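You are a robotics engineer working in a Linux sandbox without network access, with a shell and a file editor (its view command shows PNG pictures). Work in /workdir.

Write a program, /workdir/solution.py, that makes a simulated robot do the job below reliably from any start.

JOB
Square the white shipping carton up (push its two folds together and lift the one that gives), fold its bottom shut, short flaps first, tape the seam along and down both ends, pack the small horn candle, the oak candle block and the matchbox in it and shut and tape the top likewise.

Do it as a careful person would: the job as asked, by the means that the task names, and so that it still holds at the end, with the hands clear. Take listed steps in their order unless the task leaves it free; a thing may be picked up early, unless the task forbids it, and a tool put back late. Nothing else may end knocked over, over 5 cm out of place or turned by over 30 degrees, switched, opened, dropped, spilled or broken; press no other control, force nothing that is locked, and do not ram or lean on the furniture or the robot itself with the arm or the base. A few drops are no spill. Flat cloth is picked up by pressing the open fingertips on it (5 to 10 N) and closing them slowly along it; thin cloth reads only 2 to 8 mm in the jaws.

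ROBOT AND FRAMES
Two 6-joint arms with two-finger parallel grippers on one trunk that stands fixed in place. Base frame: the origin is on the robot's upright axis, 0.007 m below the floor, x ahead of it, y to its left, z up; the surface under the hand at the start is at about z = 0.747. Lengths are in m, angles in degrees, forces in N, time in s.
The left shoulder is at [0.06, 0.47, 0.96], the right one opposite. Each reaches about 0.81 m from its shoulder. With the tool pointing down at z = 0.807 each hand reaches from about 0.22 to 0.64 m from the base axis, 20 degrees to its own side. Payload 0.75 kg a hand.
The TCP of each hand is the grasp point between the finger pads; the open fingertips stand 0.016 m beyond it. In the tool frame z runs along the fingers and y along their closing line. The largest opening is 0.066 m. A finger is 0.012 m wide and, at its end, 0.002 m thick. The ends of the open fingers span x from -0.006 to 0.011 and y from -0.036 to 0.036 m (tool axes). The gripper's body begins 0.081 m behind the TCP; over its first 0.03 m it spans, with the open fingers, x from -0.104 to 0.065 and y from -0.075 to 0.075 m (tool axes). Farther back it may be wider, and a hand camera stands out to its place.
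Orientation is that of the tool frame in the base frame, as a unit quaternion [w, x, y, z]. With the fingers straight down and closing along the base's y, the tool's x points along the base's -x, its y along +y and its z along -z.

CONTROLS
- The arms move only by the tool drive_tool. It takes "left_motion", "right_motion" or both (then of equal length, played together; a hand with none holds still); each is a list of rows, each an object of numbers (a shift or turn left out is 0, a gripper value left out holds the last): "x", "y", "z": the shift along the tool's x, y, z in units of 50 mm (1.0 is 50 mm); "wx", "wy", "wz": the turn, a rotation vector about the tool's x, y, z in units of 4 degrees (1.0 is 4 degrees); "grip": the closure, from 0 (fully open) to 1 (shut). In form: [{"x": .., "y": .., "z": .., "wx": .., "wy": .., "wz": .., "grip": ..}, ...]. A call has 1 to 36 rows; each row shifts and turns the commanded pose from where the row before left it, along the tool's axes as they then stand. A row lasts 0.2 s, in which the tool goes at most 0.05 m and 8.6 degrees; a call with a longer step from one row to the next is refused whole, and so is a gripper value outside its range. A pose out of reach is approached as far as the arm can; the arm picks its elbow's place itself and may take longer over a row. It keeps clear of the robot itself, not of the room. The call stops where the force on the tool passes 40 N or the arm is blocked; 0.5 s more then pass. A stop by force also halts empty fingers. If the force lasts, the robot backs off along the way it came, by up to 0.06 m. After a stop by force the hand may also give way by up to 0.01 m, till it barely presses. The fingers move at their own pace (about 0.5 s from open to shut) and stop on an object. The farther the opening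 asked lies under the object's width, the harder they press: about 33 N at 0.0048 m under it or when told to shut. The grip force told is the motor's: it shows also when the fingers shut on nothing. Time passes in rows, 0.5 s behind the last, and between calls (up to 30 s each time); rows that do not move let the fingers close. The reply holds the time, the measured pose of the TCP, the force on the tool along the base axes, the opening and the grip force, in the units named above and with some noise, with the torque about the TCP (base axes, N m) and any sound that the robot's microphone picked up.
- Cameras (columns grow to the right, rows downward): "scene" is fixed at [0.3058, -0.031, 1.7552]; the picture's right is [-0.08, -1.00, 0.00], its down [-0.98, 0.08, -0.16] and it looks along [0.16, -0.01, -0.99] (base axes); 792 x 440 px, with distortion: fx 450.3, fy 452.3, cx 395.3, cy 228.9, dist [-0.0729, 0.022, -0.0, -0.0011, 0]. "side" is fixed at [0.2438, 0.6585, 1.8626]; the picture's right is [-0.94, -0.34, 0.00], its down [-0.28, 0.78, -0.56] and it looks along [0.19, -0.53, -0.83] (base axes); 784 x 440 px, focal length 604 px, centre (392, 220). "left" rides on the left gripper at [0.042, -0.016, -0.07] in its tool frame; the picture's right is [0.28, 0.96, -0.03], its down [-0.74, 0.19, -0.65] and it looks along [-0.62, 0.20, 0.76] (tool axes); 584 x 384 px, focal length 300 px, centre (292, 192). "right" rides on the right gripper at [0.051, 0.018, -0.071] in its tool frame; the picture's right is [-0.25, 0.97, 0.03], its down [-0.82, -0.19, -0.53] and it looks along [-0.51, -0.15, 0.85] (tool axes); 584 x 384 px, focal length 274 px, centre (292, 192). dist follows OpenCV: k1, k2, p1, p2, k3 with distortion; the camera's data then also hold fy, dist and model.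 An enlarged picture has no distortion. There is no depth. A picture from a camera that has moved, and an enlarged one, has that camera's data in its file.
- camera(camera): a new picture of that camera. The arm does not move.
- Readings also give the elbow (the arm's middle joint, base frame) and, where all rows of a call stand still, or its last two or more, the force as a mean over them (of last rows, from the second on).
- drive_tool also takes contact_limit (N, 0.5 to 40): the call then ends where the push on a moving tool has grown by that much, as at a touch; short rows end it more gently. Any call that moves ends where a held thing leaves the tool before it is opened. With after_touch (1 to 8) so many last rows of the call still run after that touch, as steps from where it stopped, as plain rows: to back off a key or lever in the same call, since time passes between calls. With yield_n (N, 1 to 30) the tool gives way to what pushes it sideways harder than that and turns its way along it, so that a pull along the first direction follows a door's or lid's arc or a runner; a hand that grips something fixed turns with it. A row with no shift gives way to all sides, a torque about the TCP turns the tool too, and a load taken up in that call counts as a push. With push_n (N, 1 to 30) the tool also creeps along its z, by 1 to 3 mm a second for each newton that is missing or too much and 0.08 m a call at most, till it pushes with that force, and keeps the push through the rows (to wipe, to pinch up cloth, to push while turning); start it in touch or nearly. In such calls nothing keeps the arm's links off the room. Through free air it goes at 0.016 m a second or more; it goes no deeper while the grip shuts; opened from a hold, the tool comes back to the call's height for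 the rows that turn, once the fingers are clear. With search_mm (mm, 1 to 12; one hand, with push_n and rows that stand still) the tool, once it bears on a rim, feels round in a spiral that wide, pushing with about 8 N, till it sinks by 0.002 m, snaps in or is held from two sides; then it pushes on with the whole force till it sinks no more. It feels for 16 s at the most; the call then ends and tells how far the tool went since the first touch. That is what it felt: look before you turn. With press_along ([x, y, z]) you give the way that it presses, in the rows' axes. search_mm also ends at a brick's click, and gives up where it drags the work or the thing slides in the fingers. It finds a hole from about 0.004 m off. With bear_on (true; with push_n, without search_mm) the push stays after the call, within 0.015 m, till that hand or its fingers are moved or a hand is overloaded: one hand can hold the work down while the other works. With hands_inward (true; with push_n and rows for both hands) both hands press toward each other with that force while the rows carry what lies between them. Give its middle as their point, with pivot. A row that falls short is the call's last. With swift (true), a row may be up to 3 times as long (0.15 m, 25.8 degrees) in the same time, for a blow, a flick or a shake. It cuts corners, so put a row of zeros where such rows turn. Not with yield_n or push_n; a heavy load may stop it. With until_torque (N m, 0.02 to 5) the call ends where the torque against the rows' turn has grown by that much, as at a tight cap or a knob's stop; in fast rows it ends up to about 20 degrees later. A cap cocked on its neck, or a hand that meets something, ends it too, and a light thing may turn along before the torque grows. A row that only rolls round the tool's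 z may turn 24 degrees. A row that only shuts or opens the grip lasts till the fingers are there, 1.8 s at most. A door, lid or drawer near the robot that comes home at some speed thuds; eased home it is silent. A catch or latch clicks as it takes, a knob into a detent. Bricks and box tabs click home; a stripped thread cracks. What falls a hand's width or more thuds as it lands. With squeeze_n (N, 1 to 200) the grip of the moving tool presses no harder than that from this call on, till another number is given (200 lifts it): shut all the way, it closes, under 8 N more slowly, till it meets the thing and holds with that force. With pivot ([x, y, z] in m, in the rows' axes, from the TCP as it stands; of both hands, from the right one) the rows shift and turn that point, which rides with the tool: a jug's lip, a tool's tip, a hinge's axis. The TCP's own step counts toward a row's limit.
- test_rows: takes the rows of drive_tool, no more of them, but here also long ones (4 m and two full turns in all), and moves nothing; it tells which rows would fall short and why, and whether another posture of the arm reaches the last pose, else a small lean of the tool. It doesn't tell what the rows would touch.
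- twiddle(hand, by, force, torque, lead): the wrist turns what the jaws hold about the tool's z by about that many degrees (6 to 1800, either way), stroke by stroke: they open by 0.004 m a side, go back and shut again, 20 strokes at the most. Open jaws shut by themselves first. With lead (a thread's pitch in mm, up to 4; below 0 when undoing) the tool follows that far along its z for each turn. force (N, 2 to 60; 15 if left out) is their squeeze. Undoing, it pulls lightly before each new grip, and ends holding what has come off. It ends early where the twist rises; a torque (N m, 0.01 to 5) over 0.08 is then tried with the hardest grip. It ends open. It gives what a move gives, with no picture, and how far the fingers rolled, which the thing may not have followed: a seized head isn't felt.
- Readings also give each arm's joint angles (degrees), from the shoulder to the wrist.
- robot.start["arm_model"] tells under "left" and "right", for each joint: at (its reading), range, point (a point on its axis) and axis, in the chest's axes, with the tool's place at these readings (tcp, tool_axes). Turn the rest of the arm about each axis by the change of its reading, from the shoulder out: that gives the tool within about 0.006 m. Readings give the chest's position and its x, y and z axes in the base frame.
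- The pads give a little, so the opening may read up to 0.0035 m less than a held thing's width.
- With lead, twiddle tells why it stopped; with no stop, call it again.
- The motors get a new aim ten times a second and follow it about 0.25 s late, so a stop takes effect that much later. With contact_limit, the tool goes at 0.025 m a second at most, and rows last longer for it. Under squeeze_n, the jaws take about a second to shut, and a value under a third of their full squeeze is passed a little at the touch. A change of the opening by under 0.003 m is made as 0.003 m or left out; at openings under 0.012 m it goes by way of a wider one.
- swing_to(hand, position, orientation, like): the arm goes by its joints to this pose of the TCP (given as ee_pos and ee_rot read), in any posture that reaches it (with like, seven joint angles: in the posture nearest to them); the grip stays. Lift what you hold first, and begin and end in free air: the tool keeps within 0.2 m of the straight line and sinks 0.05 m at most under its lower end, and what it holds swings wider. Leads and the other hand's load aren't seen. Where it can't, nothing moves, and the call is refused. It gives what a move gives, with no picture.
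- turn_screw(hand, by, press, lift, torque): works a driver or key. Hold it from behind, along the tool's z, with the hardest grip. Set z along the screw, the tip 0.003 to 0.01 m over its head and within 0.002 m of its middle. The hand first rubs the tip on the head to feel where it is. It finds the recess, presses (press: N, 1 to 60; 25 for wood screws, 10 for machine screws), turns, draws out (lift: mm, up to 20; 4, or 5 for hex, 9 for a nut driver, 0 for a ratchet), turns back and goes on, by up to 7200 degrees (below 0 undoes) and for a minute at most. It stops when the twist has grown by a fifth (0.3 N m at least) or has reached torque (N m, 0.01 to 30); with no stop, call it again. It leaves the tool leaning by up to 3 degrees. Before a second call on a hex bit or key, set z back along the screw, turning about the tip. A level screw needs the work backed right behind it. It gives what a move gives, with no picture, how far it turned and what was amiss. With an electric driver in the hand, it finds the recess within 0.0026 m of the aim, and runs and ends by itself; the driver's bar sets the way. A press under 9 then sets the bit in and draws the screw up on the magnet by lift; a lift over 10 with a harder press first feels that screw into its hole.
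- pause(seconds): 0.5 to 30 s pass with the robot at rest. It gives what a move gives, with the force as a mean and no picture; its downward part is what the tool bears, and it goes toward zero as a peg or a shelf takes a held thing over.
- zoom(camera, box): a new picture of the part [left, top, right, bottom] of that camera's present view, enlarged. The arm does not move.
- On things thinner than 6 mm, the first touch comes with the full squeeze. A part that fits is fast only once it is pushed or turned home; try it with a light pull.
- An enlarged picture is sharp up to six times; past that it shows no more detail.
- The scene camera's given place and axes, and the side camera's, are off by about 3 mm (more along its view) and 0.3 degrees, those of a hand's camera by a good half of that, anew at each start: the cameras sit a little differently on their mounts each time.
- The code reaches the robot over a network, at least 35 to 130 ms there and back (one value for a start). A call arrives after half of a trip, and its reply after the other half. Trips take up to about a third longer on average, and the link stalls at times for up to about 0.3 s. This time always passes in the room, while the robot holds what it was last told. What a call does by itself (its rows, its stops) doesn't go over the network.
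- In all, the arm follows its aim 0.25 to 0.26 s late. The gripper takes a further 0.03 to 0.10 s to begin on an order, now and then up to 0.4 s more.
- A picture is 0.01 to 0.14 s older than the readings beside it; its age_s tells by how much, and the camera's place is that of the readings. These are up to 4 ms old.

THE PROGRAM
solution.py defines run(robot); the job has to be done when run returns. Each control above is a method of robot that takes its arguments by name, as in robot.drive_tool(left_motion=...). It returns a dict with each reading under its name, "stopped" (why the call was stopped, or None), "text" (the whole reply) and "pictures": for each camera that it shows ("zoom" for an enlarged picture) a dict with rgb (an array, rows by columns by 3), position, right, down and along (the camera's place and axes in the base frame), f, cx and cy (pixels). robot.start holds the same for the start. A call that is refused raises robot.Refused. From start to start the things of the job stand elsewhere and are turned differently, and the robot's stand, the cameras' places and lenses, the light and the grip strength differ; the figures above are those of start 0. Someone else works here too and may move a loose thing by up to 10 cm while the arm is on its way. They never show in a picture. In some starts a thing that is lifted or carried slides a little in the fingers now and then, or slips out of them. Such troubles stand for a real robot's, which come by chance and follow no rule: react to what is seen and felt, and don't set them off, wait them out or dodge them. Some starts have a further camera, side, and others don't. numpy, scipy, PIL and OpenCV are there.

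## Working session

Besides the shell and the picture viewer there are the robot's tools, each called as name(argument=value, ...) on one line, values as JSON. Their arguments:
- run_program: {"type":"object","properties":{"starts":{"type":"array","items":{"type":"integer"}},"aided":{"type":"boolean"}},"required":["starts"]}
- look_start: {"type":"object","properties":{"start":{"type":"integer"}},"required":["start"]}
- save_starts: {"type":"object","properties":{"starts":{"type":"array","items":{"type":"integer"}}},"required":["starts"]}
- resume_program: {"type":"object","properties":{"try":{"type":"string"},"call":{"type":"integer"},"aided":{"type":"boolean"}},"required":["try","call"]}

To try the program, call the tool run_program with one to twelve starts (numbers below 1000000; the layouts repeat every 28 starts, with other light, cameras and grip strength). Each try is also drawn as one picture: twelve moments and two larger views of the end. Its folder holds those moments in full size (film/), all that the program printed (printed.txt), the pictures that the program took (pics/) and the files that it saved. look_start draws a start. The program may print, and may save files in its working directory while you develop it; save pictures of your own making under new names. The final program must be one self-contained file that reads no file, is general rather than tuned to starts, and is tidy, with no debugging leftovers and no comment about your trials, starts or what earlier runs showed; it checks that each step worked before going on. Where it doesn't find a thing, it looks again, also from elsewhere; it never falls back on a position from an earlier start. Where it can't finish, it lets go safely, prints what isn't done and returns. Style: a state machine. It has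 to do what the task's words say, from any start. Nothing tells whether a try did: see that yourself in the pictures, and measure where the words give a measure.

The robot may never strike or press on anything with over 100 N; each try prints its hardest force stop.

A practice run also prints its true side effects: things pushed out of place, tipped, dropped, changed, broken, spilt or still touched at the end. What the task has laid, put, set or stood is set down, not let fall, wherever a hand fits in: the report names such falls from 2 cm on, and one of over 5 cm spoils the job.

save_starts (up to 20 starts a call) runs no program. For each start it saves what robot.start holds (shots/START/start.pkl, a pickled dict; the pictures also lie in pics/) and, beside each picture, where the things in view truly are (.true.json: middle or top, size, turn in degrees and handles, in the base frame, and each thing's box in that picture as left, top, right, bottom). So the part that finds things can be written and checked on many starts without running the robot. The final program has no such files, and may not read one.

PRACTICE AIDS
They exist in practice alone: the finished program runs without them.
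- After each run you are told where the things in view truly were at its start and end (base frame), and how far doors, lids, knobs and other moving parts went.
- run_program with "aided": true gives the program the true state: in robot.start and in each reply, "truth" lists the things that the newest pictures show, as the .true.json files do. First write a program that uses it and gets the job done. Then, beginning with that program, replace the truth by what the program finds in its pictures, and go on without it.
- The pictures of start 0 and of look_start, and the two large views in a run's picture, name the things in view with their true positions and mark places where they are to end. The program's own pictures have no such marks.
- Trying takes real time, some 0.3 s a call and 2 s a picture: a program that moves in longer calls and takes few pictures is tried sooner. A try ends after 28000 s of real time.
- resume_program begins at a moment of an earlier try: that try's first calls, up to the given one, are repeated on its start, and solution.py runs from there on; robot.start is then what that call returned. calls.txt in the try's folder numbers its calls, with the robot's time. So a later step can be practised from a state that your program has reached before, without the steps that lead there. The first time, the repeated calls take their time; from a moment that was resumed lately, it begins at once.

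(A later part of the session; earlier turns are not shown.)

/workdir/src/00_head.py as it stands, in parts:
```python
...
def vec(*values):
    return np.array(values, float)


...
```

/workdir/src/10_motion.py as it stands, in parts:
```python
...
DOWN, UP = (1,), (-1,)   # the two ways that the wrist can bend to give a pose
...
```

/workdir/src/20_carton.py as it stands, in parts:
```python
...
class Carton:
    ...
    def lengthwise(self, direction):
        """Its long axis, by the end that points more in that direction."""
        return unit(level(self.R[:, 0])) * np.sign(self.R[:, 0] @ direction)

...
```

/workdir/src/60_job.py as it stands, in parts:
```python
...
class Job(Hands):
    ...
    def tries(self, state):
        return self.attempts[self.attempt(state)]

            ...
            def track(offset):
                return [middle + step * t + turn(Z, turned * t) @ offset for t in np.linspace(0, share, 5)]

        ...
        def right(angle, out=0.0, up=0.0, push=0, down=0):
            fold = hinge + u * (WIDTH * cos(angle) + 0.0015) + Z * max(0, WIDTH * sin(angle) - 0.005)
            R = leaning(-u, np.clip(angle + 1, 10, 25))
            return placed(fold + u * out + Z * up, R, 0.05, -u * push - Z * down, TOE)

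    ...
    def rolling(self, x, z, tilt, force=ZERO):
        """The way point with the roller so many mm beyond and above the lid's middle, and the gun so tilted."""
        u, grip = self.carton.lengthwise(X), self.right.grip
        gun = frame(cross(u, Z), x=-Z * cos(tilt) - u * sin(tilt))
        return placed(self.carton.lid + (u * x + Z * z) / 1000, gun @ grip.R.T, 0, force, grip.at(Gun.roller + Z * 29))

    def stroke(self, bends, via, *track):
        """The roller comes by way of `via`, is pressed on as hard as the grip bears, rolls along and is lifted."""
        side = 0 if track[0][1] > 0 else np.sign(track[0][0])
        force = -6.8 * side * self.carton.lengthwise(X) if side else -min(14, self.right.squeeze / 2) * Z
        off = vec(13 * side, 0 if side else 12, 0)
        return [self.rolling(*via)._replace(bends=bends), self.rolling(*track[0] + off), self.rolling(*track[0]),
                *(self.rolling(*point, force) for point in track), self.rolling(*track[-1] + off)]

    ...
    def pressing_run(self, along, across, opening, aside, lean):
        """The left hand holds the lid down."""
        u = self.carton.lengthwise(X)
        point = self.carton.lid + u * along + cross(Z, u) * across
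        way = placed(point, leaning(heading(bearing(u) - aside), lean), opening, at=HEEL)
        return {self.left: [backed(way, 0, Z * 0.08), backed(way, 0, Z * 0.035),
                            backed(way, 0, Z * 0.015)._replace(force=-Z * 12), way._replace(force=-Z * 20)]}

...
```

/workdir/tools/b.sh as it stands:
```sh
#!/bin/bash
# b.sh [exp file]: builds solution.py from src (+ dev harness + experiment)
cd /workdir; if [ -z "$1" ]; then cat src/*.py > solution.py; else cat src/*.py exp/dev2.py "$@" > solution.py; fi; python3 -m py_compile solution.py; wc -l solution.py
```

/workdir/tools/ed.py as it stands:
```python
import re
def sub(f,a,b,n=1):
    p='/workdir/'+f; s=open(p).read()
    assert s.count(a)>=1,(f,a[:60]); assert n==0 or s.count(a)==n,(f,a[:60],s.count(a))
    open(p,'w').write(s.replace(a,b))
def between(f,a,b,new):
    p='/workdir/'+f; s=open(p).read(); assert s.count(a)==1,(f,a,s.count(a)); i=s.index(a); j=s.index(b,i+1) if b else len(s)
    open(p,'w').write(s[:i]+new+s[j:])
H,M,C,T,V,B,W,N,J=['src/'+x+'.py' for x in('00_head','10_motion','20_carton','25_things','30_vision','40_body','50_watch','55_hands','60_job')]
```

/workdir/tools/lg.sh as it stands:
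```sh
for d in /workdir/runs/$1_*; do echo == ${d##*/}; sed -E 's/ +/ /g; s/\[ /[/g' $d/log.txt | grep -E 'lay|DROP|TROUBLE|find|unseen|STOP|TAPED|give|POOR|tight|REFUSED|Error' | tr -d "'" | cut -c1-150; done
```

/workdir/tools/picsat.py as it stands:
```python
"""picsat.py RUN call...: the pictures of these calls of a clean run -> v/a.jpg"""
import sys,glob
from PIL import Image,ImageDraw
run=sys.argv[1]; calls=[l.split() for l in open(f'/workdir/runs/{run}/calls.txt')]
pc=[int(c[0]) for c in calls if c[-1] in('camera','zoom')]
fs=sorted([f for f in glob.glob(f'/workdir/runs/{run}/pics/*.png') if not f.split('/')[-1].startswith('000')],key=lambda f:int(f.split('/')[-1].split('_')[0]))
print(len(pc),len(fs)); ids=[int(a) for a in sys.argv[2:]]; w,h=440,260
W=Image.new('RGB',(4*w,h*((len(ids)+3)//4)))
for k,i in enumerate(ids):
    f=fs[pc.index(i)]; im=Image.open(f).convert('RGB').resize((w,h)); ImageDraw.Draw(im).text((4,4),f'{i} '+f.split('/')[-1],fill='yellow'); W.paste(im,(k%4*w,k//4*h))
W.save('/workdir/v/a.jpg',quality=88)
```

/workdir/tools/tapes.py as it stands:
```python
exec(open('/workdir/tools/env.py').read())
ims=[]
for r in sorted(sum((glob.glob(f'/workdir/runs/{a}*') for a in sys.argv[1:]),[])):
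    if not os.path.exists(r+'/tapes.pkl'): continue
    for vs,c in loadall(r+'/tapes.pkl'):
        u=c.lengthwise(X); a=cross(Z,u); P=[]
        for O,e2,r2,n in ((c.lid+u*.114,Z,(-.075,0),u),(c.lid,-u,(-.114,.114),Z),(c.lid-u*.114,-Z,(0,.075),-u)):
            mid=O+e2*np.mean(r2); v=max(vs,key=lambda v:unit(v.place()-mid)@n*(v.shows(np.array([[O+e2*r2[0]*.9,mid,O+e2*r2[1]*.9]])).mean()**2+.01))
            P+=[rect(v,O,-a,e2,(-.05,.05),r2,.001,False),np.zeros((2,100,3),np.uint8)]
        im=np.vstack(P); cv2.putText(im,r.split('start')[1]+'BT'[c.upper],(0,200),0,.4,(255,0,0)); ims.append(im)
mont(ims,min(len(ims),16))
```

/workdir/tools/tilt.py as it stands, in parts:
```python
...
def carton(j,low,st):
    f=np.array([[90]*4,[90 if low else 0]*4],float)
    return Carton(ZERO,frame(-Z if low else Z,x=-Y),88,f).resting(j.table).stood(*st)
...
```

```bash
cd /workdir && python3 - <<'E'
exec(open('tools/ed.py').read())
between(J,"    def stroke(self, bends, via, *track):","    def pressing_run(",'''    def stroke(self, bends, push, via, *track):
        """The roller comes by way of `via`, is pressed on, rolls along the track and is lifted."""
        side = 0 if track[0][1] > 0 else np.sign(track[0][0])
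        force = -push * (side * self.carton.lengthwise(X) if side else Z)
        off = vec(13 * side, 0 if side else 12, 0)
        return [self.rolling(*via)._replace(bends=bends), self.rolling(*track[0] + off), self.rolling(*track[0]),
                *(self.rolling(*point, force) for point in track), self.rolling(*track[-1] + off)]

    def outward_run(self, steep, tilt):
        """To and fro on the far wall and the far part of the seam.

        The squarer the gun stands on a wall, the less it pries the jaws open.
        """
        wall = [(126, -depth, steep - depth / 5.5) for depth in (26, 54, 8)]
        seam = [(x, 12, tilt + (x - 35) / 17) for x in (102, 62, 93, 35)]
        return {self.right: self.stroke(DOWN, 6.8, (150, 60, steep - 20), *wall)
                + self.stroke(DOWN, 14, (132, 24, steep - 15), *seam)}

    def homeward_run(self, steep, tilt):
        """Along the rest of the seam as hard as the grip bears, to and fro on the near wall, and off over the blade."""
        first = 24 if self.tries(self.tape) % 2 else 40
        wall = [(-126, -depth, max(-82, steep - (57 - depth) / 3.5)) for depth in (first, 57, 7)]
        seam = (55, 12, tilt), (-110, 12, tilt + 12)
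        return {self.right: self.stroke(UP, min(14, self.right.squeeze / 2), (50, 32, tilt), *seam)
                + self.stroke(UP, 6.8, (-140, 24, steep + 20), *wall)
                + [self.rolling(-165, 0, -50), self.rolling(-160, 70, -45), self.rolling(-120, 110, -45)]}

''')
E
sed -n '/^def edge_field/,$p' src/30_vision.py | head -150; python3 tools/picsat.py 095_start2 $(awk '$1>440 && $1<472 && ($4=="camera"||$4=="zoom") {print $1}' runs/095_start2/calls.txt | tail -8)
```

```text
def edge_field(colours, ink):
    """How clear the edges of a picture are and which way they face, as complex numbers.

    For plain ink the angles are doubled, so that either side may be the inside.
    """
    if ink is PLAIN:
        dx, dy = np.gradient(cv2.GaussianBlur(colours, (0, 0), 0.9), axis=(0, 1))
        doubled = np.sum((dx + 1j * dy) ** 2, axis=2)
        return doubled / (np.abs(doubled) + 0.0025)
    inked = cv2.morphologyEx(colours @ ink.astype(np.float32), cv2.MORPH_CLOSE, disc(0.006))
    dx, dy = np.gradient(cv2.GaussianBlur(inked, (0, 0), 0.9))
    return (dx + 1j * dy) / (np.hypot(dx, dy) + 0.06)


def match_scores(views, strokes, ink, table, yaws):
    """How well level strokes match the views at each yaw and each spot of the plan."""
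    total, weight = 0, 1.0
    for colours, shown in plan_pictures(views, table + strokes[..., 2].mean()):
        shown = cv2.erode(shown, disc(0.009))
        total, weight = total + edge_field(colours, ink) * shown, weight + shown
    field = total / weight
    inward = np.cross(Z, strokes[:, -1] - strokes[:, 0])
    inward = np.repeat(inward / np.linalg.norm(inward, axis=1)[:, None], 5, axis=0)
    half = int(np.linalg.norm(strokes, axis=2).max() / CELL) + 2
    scores = []
    for yaw in yaws:
        Q = turn(Z, yaw)
        stencil = np.zeros((2 * half + 1, 2 * half + 1), np.complex64)
        spots = np.round(strokes.reshape(-1, 3) @ Q.T / CELL).astype(int) + half
        facing = (inward @ Q.T @ (1, 1j, 0)) ** (2 if ink is PLAIN else 1)
        np.add.at(stencil, (spots[:, 0], spots[:, 1]), facing / len(inward))
        scores.append(cv2.filter2D(field.real, -1, stencil.real) + cv2.filter2D(field.imag, -1, stencil.imag))
    return np.array(scores, np.float32)


def blot_scores(views, balls, table, region, yaws):
    """How well a round body matches what is darker and redder than the wood, at each yaw and spot of the plan."""
    shades = [np.zeros(region.shape, np.float32)]
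    for colours, shown in plan_pictures(views, table + balls[:, 2].mean()):
        if shown[region].sum() > 1000:
            brown = colours @ BROWN.astype(np.float32)
            shades.append(np.where(shown > 0, brown - np.median(brown[region & (shown > 0)]), np.float32(9)))
    shades = np.sort(shades, axis=0)
    shade = np.take_along_axis(shades, np.sum(shades < 9, axis=0)[None] // 2, axis=0)[0].clip(0, 0.4) * region
    offsets = np.stack(np.mgrid[-42:43, -42:43], -1).reshape(-1, 2) * CELL
    spine = CubicSpline(np.linspace(0, 1, len(balls)), balls)(np.linspace(0.1, 1, 30))
    scores = []
    for yaw in yaws:
        beyond = (cdist(offsets @ turn(Z, yaw)[:2, :2], spine[:, :2]) - spine[:, 3]).min(axis=1).reshape(85, 85)
        inside, around = beyond < 0, (beyond > 0.003) & (beyond < 0.02)
        scores.append(cv2.filter2D(shade, -1, inside / inside.sum() - around / around.sum()))
    return np.array(scores)


def search(views, kind, table, region):
    """The best fit of a thing of this kind within a region of the plan."""
    model = kind(ZERO, np.eye(3))
    yaws = np.arange(0, kind.symmetry, 9)
    if kind is Horn:
        scores = blot_scores(views, model.balls, table, region, yaws)
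    else:
        parts = model.parts(Z * 9000)
        scores = sum(match_scores(views, strokes / 1000, ink, table, yaws)
                     for strokes, ink in parts if ink is parts[0][1])
    found = []
    for centre, yaw in itertools.islice(peaks(scores * region, yaws, kind.symmetry, 46), 60):
        rough = fit_thing(views, kind(centre + Z * table, turn(Z, yaw)), 0.006)
        found.append(refit(views, rough.shape) if rough.support > 0.3 else rough)
        if found[-1].support > kind.sure:
            break
    return best_fit(found)


def fit_loosely(views, thing):
    """Fits a thing in its height and its tilt as well."""
    for spread in (0.009, 0.004):
        found = fit(views, thing.slid, [0.012] * 3 + [15] * 3, spread)
        thing = found.shape
    return found


def search_fallen(views, thing, table, region):
    """The best fit of a thing that may have come to lie on any face, aslant, or on something else."""
    guesses = []
    for form, height in itertools.product([thing.kind] + thing.kind.__subclasses__(), table + vec(0, 0.018, 0.04)):
        yaws, model = np.arange(0, form.symmetry, 9), form(ZERO, np.eye(3), thing.size)
        scores = match_scores(views, model.at(model.parts(Z * 9000)[0][0]), PLAIN, height, yaws)
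        guesses += [model.carried(centre + Z * height, turn(Z, yaw))
                    for centre, yaw in itertools.islice(peaks(scores * region, yaws, form.symmetry, 30), 5)]
    steps = np.diag([0.014, 0.01, 0.01, 20, 20, 12])
    for _ in range(3):
        found = max((fit_loosely(views, guess) for guess in guesses), key=lambda f: f.support * min(f.count, 40))
        guesses = [found.shape] + [found.shape.slid(step) for step in np.vstack([steps, -steps])]
    return found


def plan_tints(views, height, wood, share):
    """How the colour of a level plane differs from the table's, which is seen in the region `wood`.

    Of the views of each spot, that one counts which has this share of them nearer to the table's colour.
    """
    pictures = list(zip(views, plan_pictures(views, height)))
    tints = []
    for view, (colours, shown) in pictures:
        samples = np.vstack([c[(s > 0) & wood] for v, (c, s) in pictures if v.carrier is view.carrier])
        if len(samples) > 200:
            tints.append(np.where(shown[..., None] > 0, colours[..., 1:] - np.median(samples[:, 1:], axis=0), 9))
    tints = np.array(tints)
    order = np.argsort(np.linalg.norm(tints, axis=3), axis=0)
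    pick = np.take_along_axis(order, (np.sum(tints[..., 0] < 9, axis=0)[None] * share).astype(int), axis=0)
    return cv2.medianBlur(np.take_along_axis(tints, pick[..., None], axis=0)[0].astype(np.float32), 3)


def outlines(region, smallest):
    """The outlines of those patches of a region that a disc of this radius fits into."""
    opened = cv2.morphologyEx(region.astype(np.uint8), cv2.MORPH_OPEN, disc(smallest))
    return cv2.findContours(opened, cv2.RETR_EXTERNAL, cv2.CHAIN_APPROX_SIMPLE)[0]


class Ground:
    """Where the table is bare, or will be once the loose things are gone, where it is plain, and where shirts lie."""

    def __init__(self, views, table, flat):
        beside = box_distance(PLAN.reshape(-1, 3) + Z * table, flat.boxes).reshape(PLAN.shape[:2])
        wood = (beside > 0.015) & (beside < 0.085)
        tint = plan_tints(views, table, wood, 0.34)
        self.plain = (cv2.morphologyEx(tint, cv2.MORPH_GRADIENT, disc(0.075)).max(axis=2) < 0.3) & (tint[..., 0] < 9)
        self.bare, cloth = np.zeros((2, *wood.shape), np.uint8)
        patches = outlines((np.linalg.norm(tint, axis=2) < 0.3) | (beside < 0.008), 0.006)
        cv2.drawContours(self.bare, [max(patches, key=cv2.contourArea)], 0, 1, cv2.FILLED)
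        blue = plan_tints(views, table + 0.04, wood, 0.5) @ [0.3, -1]
        for patch in outlines(blue > 0.75 * np.percentile(blue, 99), 0.006):
            if cv2.contourArea(patch) * CELL ** 2 > 0.004:
                cv2.fillConvexPoly(cloth, cv2.convexHull(patch), 1)
        self.bare[cloth > 0] = 0
        heaps = PLAN[::5, ::5][cv2.erode(cloth, disc(0.006))[::5, ::5] > 0] + Z * (table + 0.025)
        self.heaps = np.c_[heaps, np.full(len(heaps), 0.02)]
        self.room = None
        self.add([])

    def add(self, things):
        """Counts the places of these loose things as bare."""
        for thing in things:
            for ball in thing.balls:
                centre = cells(ball[:3]).astype(int).tolist()
                cv2.circle(self.bare, centre, int((ball[3] + 0.012) / CELL), 1, cv2.FILLED)
        inside, outside = (cv2.distanceTransform(part, cv2.DIST_L2, 5) for part in (self.bare, 1 - self.bare))
        self.room = (inside - outside) * CELL

    def margin(self, points):
226 226
```

View /workdir/v/a.jpg

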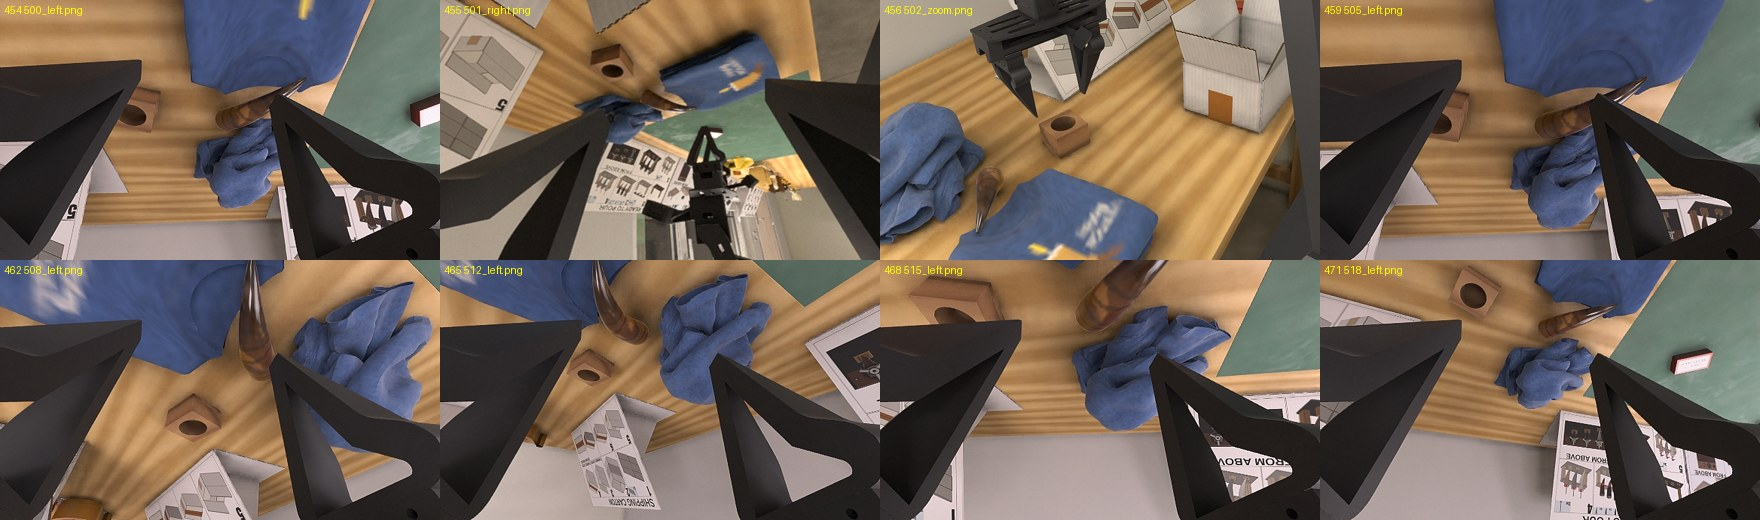

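```bash
cd /workdir && cat tools/falls_test.py; cat tools/falls_view.py | head -30; sed -n '/^def fit(/,/^def carton_places/p' src/30_vision.py | head -75
```

```text
exec(open('/workdir/tools/env.py').read())
ims=[]
for r in sorted(sum((glob.glob(f'/workdir/runs/{a}*/falls.pkl') for a in sys.argv[1:]),[])):
    for kind,views,near,t,job in loadall(r):
        c=vec(*t['centre'])+job.off; tag=r.split('start')[1].split('/')[0]+kind.__name__[0]; region=np.linalg.norm(PLAN-level(near),axis=2)<.2; job.strays={kind}; o=[]
        for n in (len(views)-5,len(views)-3,len(views)):
            f=job.seek(views[:n],kind,region); o.append(round(float(f.support),2))
            if f.support<kind.sure and n>len(views)-5: f=best_fit([f,search_fallen(views[:n],job.things[kind],job.table,region)]); o.append(f'g{f.support:.2f}')
            if f.support>kind.sure: break
        s=f.shape
        print(tag,type(s).__name__,o,f.count,((s.box.centre-c)*1e3).round(),'tilt',round(np.degrees(np.arccos(min(1,s.R[2,2])))),t['tilt'],'up',round(1e3*(s.centre[2]-job.table)),flush=True)
        vs=[v for v in views if v.shows(c[None,None]).all()]
        ims+=[draw(v,[s],min(3,1000*norm(c-v.eye)/v.focal[0]),tag,170) for v in (vs[0],vs[len(vs)//3],vs[-1])]
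mont(ims,9)
exec(open('/workdir/tools/env.py').read())
import sys
tiles=[]
for r in sorted(sum((glob.glob(f'/workdir/runs/{a}*/falls.pkl') for a in sys.argv[1:]),[])):
    for kind,views,near,t,job in loadall(r):
        c=vec(*t['centre'])+job.off; row=[]
        vs=[v for v in views if v.shows(c[None,None]).all()]
        for v in [vs[0],vs[len(vs)//3],vs[-1]]:
            h=int(.17*v.focal[0]/norm(c-v.eye)); row.append(cv2.resize(cv2.getRectSubPix(v.rgb[...,::-1].copy(),(h,h),tuple(map(float,v.project(c)))),(150,150)))
        cv2.putText(row[0],r.split('start')[1].split('/')[0]+kind.__name__[0],(2,12),0,.45,(0,255,255)); tiles.append(np.hstack(row))
while len(tiles)%3: tiles.append(tiles[0]*0)
cv2.imwrite('/workdir/v/a.jpg',np.vstack([np.hstack(tiles[i:i+3]) for i in range(0,len(tiles),3)]))
def fit(views, build, sigma, spread):
    """Moves the shape build(x) onto the edges in the views; x has the prior spread `sigma`.

    Gives the shape, the share of its visible outline that is borne out, how many strokes
    that outline has, and how unsure x remains.
    """
    sigma = np.array(sigma, float)
    x = np.zeros(len(sigma))

    def misfit(values):
        shape = build(values * sigma)
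        return np.concatenate([
            np.sum((view.project(shape.outline(view.place())[index]).mean(axis=1) - seen) * normal, axis=1)
            for view, (index, normal, seen, _) in zip(views, found)])

    for reach in np.r_[np.geomspace(spread, 0.001, int(2.5 * np.log(spread / 0.001)) + 2), 0.001]:
        shape = build(x * sigma)
        scales = [view.focal[0] / norm(view.place() - shape.centre) for view in views]
        found = [view.edges(shape, reach) for view in views]
        strength = np.concatenate([f[3] for f in found])
        noise = np.concatenate([np.full(len(f[0]), np.hypot(0.4, 0.4 * reach * s)) for f, s in zip(found, scales)])
        residual = misfit(x) / noise
        jacobian = np.column_stack([(misfit(x + d * 0.01) / noise - residual) / 0.01 for d in np.eye(len(x))])
        step = np.zeros(len(x))
        for _ in range(6):
            weighted = jacobian.T * strength / (1 + (residual + jacobian @ step) ** 2) / 2
            information = weighted @ jacobian + np.eye(len(x))
            step = -np.linalg.solve(information, weighted @ residual + x)
        x = x + step
    support = np.sum(strength / (1 + (residual + jacobian @ step) ** 4 / 30)) / max(len(strength), 1)
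    return Fit(build(x * sigma), support, len(strength), np.sqrt(np.diag(np.linalg.inv(information))) * sigma)


def best_fit(fits):
    return max(fits, key=lambda found: found.support)


def calibrate(views, carton):
    """Finds the arms' and the cameras' errors from their views of the flat carton."""
    carriers = list(dict.fromkeys(view.carrier for view in views))
    priors = [ARM_ERRORS if isinstance(c, Arm) else np.repeat([0.004, 0.006], 3) for c in carriers]
    sigma = [vec(0.03, 0.03, 0.015, 6, 0.3)] + priors

    def build(x):
        place, *errors = np.split(x, np.cumsum([len(s) for s in sigma])[:-1])
        for carrier, error in zip(carriers, errors):
            carrier.error = error
        return Carton.lying(carton.centre + place[:3], bearing(carton.R[:, 0]) + place[3], carton.corner + place[4])

    return fit(views, build, np.concatenate(sigma), 0.03)


def fit_carton(views, carton, spread, loose=1.0, aloft=False):
    """Fits the carton's pose; `loose` tells how far its walls and flaps may have swung."""
    folds = np.full((2, 4), 3.0)
    folds[carton.upper] = 10
    folds[carton.folds.min(axis=1) > 80] = 0.3
    rocking = vec(0.002, 1.5, 1.5) * (4 if aloft else 1)
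    sigma = np.r_[spread * 2, spread * 2, rocking, 8, 6 * loose, folds.ravel() * loose]
    return fit(views, carton.nudged, sigma, spread)


def best_carton(views, guesses):
    """The best fit from these guesses; one that lies far from its guess is tried afresh from there."""
    fits = ((guess, fit_carton(views, guess, 0.02)) for guess in guesses)
    guess, found = max(fits, key=lambda pair: pair[1].support)
    carton = found.shape
    if np.abs(carton.corners() - guess.corners()).max() < 0.012:
        return found
    return best_fit([found, fit_carton(views, guess.stood(*carton.centre[:2], bearing(carton.R[:, 0])), 0.02)])


def refold(views, found):
    """Tries whether the upper flaps of a standing carton fit better at quite other angles."""
    if abs(found.shape.R[2, 2]) > 0.9 and not found.shape.shut:
```

```bash
cd /workdir && bash tools/b.sh && wc solution.py && (python3 tools/smoke2.py 3 | tail -2); awk 'length>120' solution.py | head
```

```text
2598 solution.py
  2598  15400 125119 solution.py
The carton is packed, shut and taped.
hash c33dfab1d8911800b54187f62a1ec4d3
```

```bash
cd /workdir && cat tools/dryall.sh && timeout 550 bash tools/dryall.sh; ls src; wc -l src/*
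```

```text
cd /workdir; python3 tools/dry.py `seq 0 13` > /tmp/a.txt 2>&1 & python3 tools/dry.py `seq 14 27` > /tmp/b.txt 2>&1; wait
cat /tmp/a.txt /tmp/b.txt | sed -E 's/(align|clear) \{jump: -99\} \[[^]]*\] -?[0-9]+\]( \|)?//g' | grep -vE '^[0-9]+ [0-9]+ s *$' | grep -v 'is packed' | cut -c1-300
00_head.py
10_motion.py
20_carton.py
25_things.py
30_vision.py
40_body.py
50_watch.py
55_hands.py
60_job.py
   126 src/00_head.py
   217 src/10_motion.py
   177 src/20_carton.py
   218 src/25_things.py
   454 src/30_vision.py
   254 src/40_body.py
   226 src/50_watch.py
   197 src/55_hands.py
   729 src/60_job.py
  2598 total
```

```bash
cd /workdir && cat src/25_things.py
```

```text
# ---------------------------------------------------------------- the loose things

PLAIN, DARK, RED, PALE, BROWN = ZERO, vec(-1, 0.3, 0), vec(0, 1, -0.2), vec(0.7, -0.7, 0), vec(-0.5, 1, -0.4)


def ring(centre, radius, count):
    """Strokes anticlockwise round a level circle."""
    angles = np.linspace(0, 360, 5 * count, endpoint=False).reshape(count, 5, 1)
    return centre + radius * (X * cos(angles) + Y * sin(angles))


def rectangle(half_x, half_y, height, counts):
    corners = [(half_x * x, half_y * y, height) for x, y in ((-1, -1), (1, -1), (1, 1), (-1, 1))]
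    return strokes_round(corners, counts * 2)


def flanks(spine, eye, count):
    """Strokes along both sides of a round body as the eye sees it; the spine's rows are (x, y, z, radius)."""
    curve = CubicSpline(np.linspace(0, 1, len(spine)), spine)
    steps = np.linspace(0.02, 0.98, 5 * count)
    points, radii = curve(steps)[:, :3], curve(steps)[:, 3:]
    side = np.cross(curve(steps, 1)[:, :3], eye - points)
    side *= radii / np.linalg.norm(side, axis=1)[:, None]
    return np.vstack([points + side, (points - side)[::-1]]).reshape(-1, 5, 3)


class Thing:
    """A loose thing. Its measures are in mm, from the spot on the table under its grasp."""

    name = ''
    symmetry = 360          # the turn after which it looks the same
    shell = None            # balls (x, y, z, radius) that fill it
    breadth = 0             # between the jaws
    fingertips = 0, 0       # how far ahead of its spot and how high they take it
    turns = (0,)            # the ways round in which a hand can take it
    play = (10,)            # by how many degrees the open jaws may stand askew
    shy = 0                 # by how many mm for each such degree they then stay back
    standoff = 0.09, ZERO   # how far back along the fingers, and how much higher, the hand sets out
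    sure = 0.58             # the support with which it counts as seen
    size_spread = 0.06
    squeeze, weight, balance = 12, 0.5, ZERO
    look_alikes = (0, 0), (0, -7), (0, 7)   # shifts along x and turns that a fit may mistake
    heel = 0                # by how many degrees it is heeled over when it is put down, so that it comes to lie flat

    def __init__(self, centre, R, size=1.0):
        self.centre, self.R, self.size = centre, R, size

    def parts(self, eye):
        """Pairs of strokes and of how their inside differs in colour; the most telling first."""
        raise NotImplementedError

    @property
    def kind(self):
        """Its class, whatever face it lies on."""
        return next(kind for kind in GOODS + (Gun,) if isinstance(self, kind))

    def at(self, local):
        return self.centre + local @ self.R.T * (self.size / 1000)

    @cached_property
    def ink(self):
        return np.vstack([np.tile(ink, (len(strokes), 1)) for strokes, ink in self.parts(Z * 1000)])

    @cached_property
    def balls(self):
        return np.c_[self.at(self.shell[:, :3]), self.shell[:, 3] * self.size / 1000]

    @property
    def box(self):
        centres, radii = self.shell[:, :3], self.shell[:, 3:]
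        low, high = (centres - radii).min(axis=0), (centres + radii).max(axis=0)
        return Box(self.at((low + high) / 2), self.R, (high - low - 4) * self.size / 2000)

    @property
    def width(self):
        return self.breadth * self.size / 1000

    def outline(self, eye):
        return self.at(np.vstack([strokes for strokes, _ in self.parts((eye - self.centre) @ self.R * 1000)]))

    def visible(self, strokes, eye):
        return np.ones(len(strokes), bool)

    @property
    def grasp_options(self):
        """The turns, leans and rolls with which a hand can take it, the best first."""
        askews = sorted({0, *self.play, *-vec(*self.play)}, key=abs)
        turns = [turned + half + askew for askew in askews for half in (0, 180) for turned in self.turns]
        return turns, (25, 10, 40, 54), (0, 8, -8, 14, -14)

    def grasp(self, turned, lean, roll=0):
        """The way point at which the open jaws stand round it."""
        askew = min((wrap(turned - square, 180) for square in self.turns), key=abs)
        toward, opening = heading(turned), min(OPEN, self.width + 0.026)
        ahead, height = (vec(*self.fingertips) - [self.shy * max(0, abs(askew) - 8), 0]) / 1000
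        point = heading(turned - askew) * ahead + Z * (height + abs(sin(roll)) * (opening / 2 - 0.01))
        return placed(self.centre + self.R @ point, self.R @ turn(toward, roll) @ leaning(toward, lean), opening)

    def carried(self, p, R):
        """From a frame with this origin and these axes into the base frame."""
        return type(self)(p + R @ self.centre, R @ self.R, self.size)

    def gripped(self, p, R):
        return self.carried(-p @ R, R.T)

    def nudged(self, x):
        """Shifted by x[:3], turned by x[3] and grown by x[4]."""
        return type(self)(self.centre + x[:3], self.R @ turn(Z, x[3]), self.size + x[4])

    def slid(self, x):
        """Shifted along its own axes by x[:3] and turned about them by x[3:]."""
        return type(self)(self.centre + self.R @ x[:3], self.R @ exp_rot(np.radians(x[3:])), self.size)


class Horn(Thing):
    name, breadth, fingertips, turns = 'horn candle', 35, (0, 7), (-8,)
    play = (20,)
    look_alikes = (0, 0), (0.014, 8), (-0.014, -8), (0.028, 16)
    shell = np.array([(42, -0.5, 22, 20), (20, -0.5, 20.5, 18.7), (0, 0.5, 18.5, 17.2), (-23.5, 5.5, 16.2, 14.8),
                      (-44, 16, 13.2, 12), (-59.3, 28.8, 10.2, 9.2), (-71.5, 44, 6.8, 6), (-80, 61, 3.5, 2.5)])

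    def parts(self, eye):
        x, y, z, radius = self.shell[0]
        mouth = ring(ZERO, radius, 8) @ np.array([Y, Z, X]) + (x, y, z)
        return [(flanks(self.shell, eye, 9), DARK), (mouth[:4], PLAIN)]


class Block(Thing):
    name, symmetry, breadth, fingertips, turns = 'candle block', 90, 54, (10, 12), (0, 90, 180, 270)
    play = ()
    look_alikes = (0, 0), (0, 22), (0, 45), (0, -22)
    shell = np.array([(x, y, 22, 15) for x in (-14, 14) for y in (-14, 14)])

    def parts(self, eye):
        return [(ring(Z * 36, 18.3, 12), DARK), (rectangle(27, 27, 36, [4, 4]), PLAIN)]


class Matchbox(Thing):
    name, symmetry, breadth, fingertips, turns = 'matchbox', 180, 48, (-8, 7), (0, 180)
    play, shy = (10, 23), 0.85
    look_alikes = (0, 0), (0, -7), (0, 7), (0.012, 0), (-0.012, 0)
    shell = np.array([(x, y, 11, 13) for x in (-27, -9, 9, 27) for y in (-13, 13)])

    def parts(self, eye):
        return [(rectangle(32, 19, 22, [5, 3]), PALE), (rectangle(37.5, 24, 22, [4, 3]), PLAIN)]


class FlippedHorn(Horn):
    turns, shell = (8,), Horn.shell * (1, -1, 1, 1)
    look_alikes = [(slide, -turned) for slide, turned in Horn.look_alikes]


class Tumbled(Thing):
    """A box-shaped thing that has fallen on another face, and is known by its edges alone."""

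    length = height = 0

    def parts(self, eye):
        top, foot = (rectangle(self.length / 2, self.breadth / 2, z, [3, 3]) for z in (self.height, 0))
        corners = vec(self.length, self.breadth, 0) * [(x, y, 0) for x in (-0.5, 0.5) for y in (-0.5, 0.5)]
        uprights = np.linspace(corners + Z * 3, corners + Z * (self.height - 3), 5, axis=1)
        return [(top, PLAIN), (foot, PLAIN), (uprights, PLAIN)]

    def visible(self, strokes, eye):
        core = Box(self.at(Z * self.height / 2), self.R, vec(self.length, self.breadth, self.height) * self.size / 2050)
        return ~shadowed(strokes[:, 2], eye - strokes[:, 2], [core])


class UpturnedBlock(Tumbled, Block):
    length, height = 54, 36


class EdgewiseBlock(Tumbled, Block):
    symmetry, length, breadth, height, fingertips, turns = 180, 54, 36, 54, (10, 20), (0, 180)
    play = (20,)
    shell = np.array([(x, 0, z, 20) for x in (-9, 9) for z in (18, 36)])


class UpturnedMatchbox(Tumbled, Matchbox):
    length, height = 75, 22


class EdgewiseMatchbox(Tumbled, Matchbox):
    length, breadth, height, fingertips, heel = 75, 22, 48, (-8, 24), 35
    shell = np.array([(x, 0, z, 13) for x in (-27, -9, 9, 27) for z in (11, 37)])


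class Gun(Thing):
    """The tape gun lies on its side plate; x runs from its handle toward its roller."""

    name, breadth, fingertips, size_spread = 'tape gun', 24, (10, 11), 0.001
    squeeze, weight, balance = 200, 4.5, vec(62, 5, 29)
    lean = 38   # so taken, the handle's tail bears on the hand and the gun cannot droop
    standoff = 0.04, Z * 0.04   # a wall may stand behind the handle
    roll, roller = vec(77, 27, 0), vec(183.5, -34, 0)
    shell = np.array([(x, 0, 29, 16) for x in range(-97, 12, 20)]
                     + [(77 + 29 * cos(a), 27 + 29 * sin(a), 29, 27) for a in range(0, 360, 45)]
                     + [(x, y, z, 13) for x, y in ((183, -34), (165, -45), (160, -15)) for z in (15, 43)]
                     + [(134, -13, 29, 25), (97, -28, 29, 20)])

    def parts(self, eye):
        view = unit((eye - Z * 29) * (Y + Z))
        handle = flanks([(x, 0, 29, 6 + 6 * abs(view[2]) + 11 * abs(view[1])) for x in (-106, 8)], eye, 7)
        drums = [flanks([(*centre + Z * z, radius) for z in (8, 50)], eye, 2)
                 for centre, radius in ((self.roll, 54), (self.roller, 12))]
        return [(ring(self.roll + Z * 53, 37.5, 14), RED), (handle, RED), (np.vstack(drums), PLAIN),
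                (ring(self.roll + Z * 53, 54, 14), PLAIN), (ring(self.roller + Z * 53, 12, 6), DARK)]

    def visible(self, strokes, eye):
        """Seen edge-on or from the side plate, the hub and the far halves of the rims are hidden."""
        facing = np.sum(np.cross(strokes[:, -1] - strokes[:, 0], self.R[:, 2]) * (eye - strokes[:, 2]), axis=1) > 0
        facing[:14], facing[14:-20] = False, True
        return facing | (unit(eye - self.at(self.roll + Z * 53)) @ self.R[:, 2] > 0.1)


GOODS = Horn, Block, Matchbox
```

```bash
cd /workdir && cat tools/falls_test.py; grep -n "def " src/30_vision.py src/50_watch.py src/60_job.py
```

```text
exec(open('/workdir/tools/env.py').read())
ims=[]
for r in sorted(sum((glob.glob(f'/workdir/runs/{a}*/falls.pkl') for a in sys.argv[1:]),[])):
    for kind,views,near,t,job in loadall(r):
        c=vec(*t['centre'])+job.off; tag=r.split('start')[1].split('/')[0]+kind.__name__[0]; region=np.linalg.norm(PLAN-level(near),axis=2)<.2; job.strays={kind}; o=[]
        for n in (len(views)-5,len(views)-3,len(views)):
            f=job.seek(views[:n],kind,region); o.append(round(float(f.support),2))
            if f.support<kind.sure and n>len(views)-5: f=best_fit([f,search_fallen(views[:n],job.things[kind],job.table,region)]); o.append(f'g{f.support:.2f}')
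            if f.support>kind.sure: break
        s=f.shape
        print(tag,type(s).__name__,o,f.count,((s.box.centre-c)*1e3).round(),'tilt',round(np.degrees(np.arccos(min(1,s.R[2,2])))),t['tilt'],'up',round(1e3*(s.centre[2]-job.table)),flush=True)
        vs=[v for v in views if v.shows(c[None,None]).all()]
        ims+=[draw(v,[s],min(3,1000*norm(c-v.eye)/v.focal[0]),tag,170) for v in (vs[0],vs[len(vs)//3],vs[-1])]
mont(ims,9)
src/30_vision.py:10:def sample(image, pixels, outside=0):
src/30_vision.py:19:    def __init__(self):
src/30_vision.py:26:    def __init__(self, picture, carrier, arms):
src/30_vision.py:43:    def place(self):
src/30_vision.py:52:    def project(self, points):
src/30_vision.py:62:    def mask(self):
src/30_vision.py:76:    def shows(self, points):
src/30_vision.py:84:    def blurred(self, sigma):
src/30_vision.py:87:    def edges(self, shape, spread):
src/30_vision.py:120:def fit(views, build, sigma, spread):
src/30_vision.py:129:    def misfit(values):
src/30_vision.py:153:def best_fit(fits):
src/30_vision.py:157:def calibrate(views, carton):
src/30_vision.py:163:    def build(x):
src/30_vision.py:172:def fit_carton(views, carton, spread, loose=1.0, aloft=False):
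src/30_vision.py:182:def best_carton(views, guesses):
src/30_vision.py:192:def refold(views, found):
src/30_vision.py:203:def upend(views, found, table):
src/30_vision.py:213:def tape_votes(views, middle, along, across):
src/30_vision.py:230:def cells(points):
src/30_vision.py:235:def disc(radius):
src/30_vision.py:239:def plan_pictures(views, height, blur=0.7):
src/30_vision.py:246:def peaks(scores, yaws, symmetry, apart):
src/30_vision.py:257:def paleness(views, height):
src/30_vision.py:268:def carton_places(views, carton, table):
src/30_vision.py:286:def find_flat(views, table):
src/30_vision.py:292:def fit_thing(views, thing, spread, lift=0.001):
src/30_vision.py:297:def refit(views, thing):
src/30_vision.py:303:def edge_field(colours, ink):
src/30_vision.py:317:def match_scores(views, strokes, ink, table, yaws):
src/30_vision.py:338:def blot_scores(views, balls, table, region, yaws):
src/30_vision.py:357:def search(views, kind, table, region):
src/30_vision.py:376:def fit_loosely(views, thing):
src/30_vision.py:384:def search_fallen(views, thing, table, region):
src/30_vision.py:399:def plan_tints(views, height, wood, share):
src/30_vision.py:416:def outlines(region, smallest):
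src/30_vision.py:425:    def __init__(self, views, table, flat):
src/30_vision.py:443:    def add(self, things):
src/30_vision.py:452:    def margin(self, points):
src/50_watch.py:8:    def __init__(self, robot):
src/50_watch.py:18:    def hand_views(self, *arms):
src/50_watch.py:23:    def room_views(self, target=None, radius=0.2):
src/50_watch.py:41:    def viewpoints(self, arm, target, distance, lean, spare=0.0):
src/50_watch.py:52:    def tour(self, arm, target, count, distance=0.28):
src/50_watch.py:69:    def look_at(self, target, distance, lean):
src/50_watch.py:79:    def look_round(self):
src/50_watch.py:97:    def clutter(self, but=None):
src/50_watch.py:104:    def past_carton(self, views):
src/50_watch.py:110:    def look_closer(self, target, count):
src/50_watch.py:113:    def seek(self, views, kind, region):
src/50_watch.py:121:    def find(self, kind):
src/50_watch.py:132:    def find_again(self, kind, near):
src/50_watch.py:148:    def see_thing(self, kind, arm):
src/50_watch.py:159:    def see_gun(self, arm):
src/50_watch.py:169:    def see_carton(self, *guesses):
src/50_watch.py:182:    def see_tape(self, depth):
src/50_watch.py:191:            def faces_tab(q):
src/50_watch.py:205:    def recognise(self, views, guesses):
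src/50_watch.py:219:    def glance(self, *arms):
src/60_job.py:27:    def __init__(self, robot):
src/60_job.py:32:    def attempt(self, state):
src/60_job.py:36:    def tries(self, state):
src/60_job.py:39:    def judge(self):
src/60_job.py:58:    def recover(self):
src/60_job.py:71:    def review(self):
src/60_job.py:81:    def take_stock(self):
src/60_job.py:91:    def handiness(self, thing, leans=PACKING_LEANS[:1]):
src/60_job.py:96:    def clear(self):
src/60_job.py:107:    def park(self, kind):
src/60_job.py:119:        def build(arm, *stance):
src/60_job.py:135:    def carry_aside(self, arm, kind):
src/60_job.py:141:    def parking_place(self, arm, kind):
src/60_job.py:160:    def align(self):
src/60_job.py:162:        def handy(flat):
src/60_job.py:166:        def cost(flat):
src/60_job.py:177:        def build(share, across, *stance):
src/60_job.py:182:            def track(offset):
src/60_job.py:193:    def spot(self, carton, places):
src/60_job.py:195:        def room(there):
src/60_job.py:203:    def opening_runs(self, flat, aside):
src/60_job.py:211:        def left(out=0.0, up=0.0, push=0, down=0):
src/60_job.py:215:        def right(angle, out=0.0, up=0.0, push=0, down=0):
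src/60_job.py:230:    def open_up(self):
src/60_job.py:248:    def standing_merit(self, carton):
src/60_job.py:251:    def standing_run(self, carton, slope, skew):
src/60_job.py:257:        def hold(pose, bend, steep, opening):
src/60_job.py:274:    def standing_place(self, carton):
src/60_job.py:277:    def stand_up(self):
src/60_job.py:293:        def plumb(nearer):
src/60_job.py:304:    def pinch(self, *arms, slant=0.0):
src/60_job.py:310:    def square(self):
src/60_job.py:314:        def build(lean):
src/60_job.py:319:            def ways(pose, higher=0.0, steeper=0, opening=0.0):
src/60_job.py:340:    def leave(self, opening, *arms):
src/60_job.py:353:    def astray(self, station):
src/60_job.py:356:    def bring(self, station):
src/60_job.py:363:    def along_with(self, way, goal, lift=0.0):
src/60_job.py:370:    def tow(self, goal):
src/60_job.py:371:        def build(arm, side, end, lean):
src/60_job.py:384:    def shove(self, goal):
src/60_job.py:386:        def run(corner, lean):
src/60_job.py:393:        def build(left_lean, right_lean, between):
src/60_job.py:400:    def upper_folds(self, walls):
src/60_job.py:403:    def fold_short(self):
src/60_job.py:407:        def run(arm):
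src/60_job.py:411:            def way(angle, push=0, up=0.0):
src/60_job.py:429:    def folding_run(self, arm, aside):
src/60_job.py:433:        def way(angle, push=0, back=0.0, up=0.0):
src/60_job.py:442:    def fold_long(self):
src/60_job.py:453:    def flaring_runs(self, walls, *stances):
src/60_job.py:454:        def run(arm, nearer, lean):
src/60_job.py:458:            def way(angle, tilt, opening=0.0, radius=0.052):
src/60_job.py:468:    def flare(self):
src/60_job.py:489:    def turning_runs(self, pitch, dip, x, yaw):
src/60_job.py:518:    def turn_over(self):
src/60_job.py:542:        def steadying(farther, end, lean):
src/60_job.py:560:    def packing_run(self, kind):
src/60_job.py:573:    def pack(self):
src/60_job.py:601:    def take_gun(self):
src/60_job.py:606:    def rolling(self, x, z, tilt, force=ZERO):
src/60_job.py:612:    def stroke(self, bends, push, via, *track):
src/60_job.py:620:    def outward_run(self, steep, tilt):
src/60_job.py:630:    def homeward_run(self, steep, tilt):
src/60_job.py:639:    def pressing_run(self, along, across, opening, aside, lean):
src/60_job.py:647:    def lay(self, *strokes):
src/60_job.py:662:    def tape(self):
src/60_job.py:693:    def tidy(self):
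src/60_job.py:700:    def finish(self):
src/60_job.py:705:    def give_up(self):
src/60_job.py:718:def run(robot):
```

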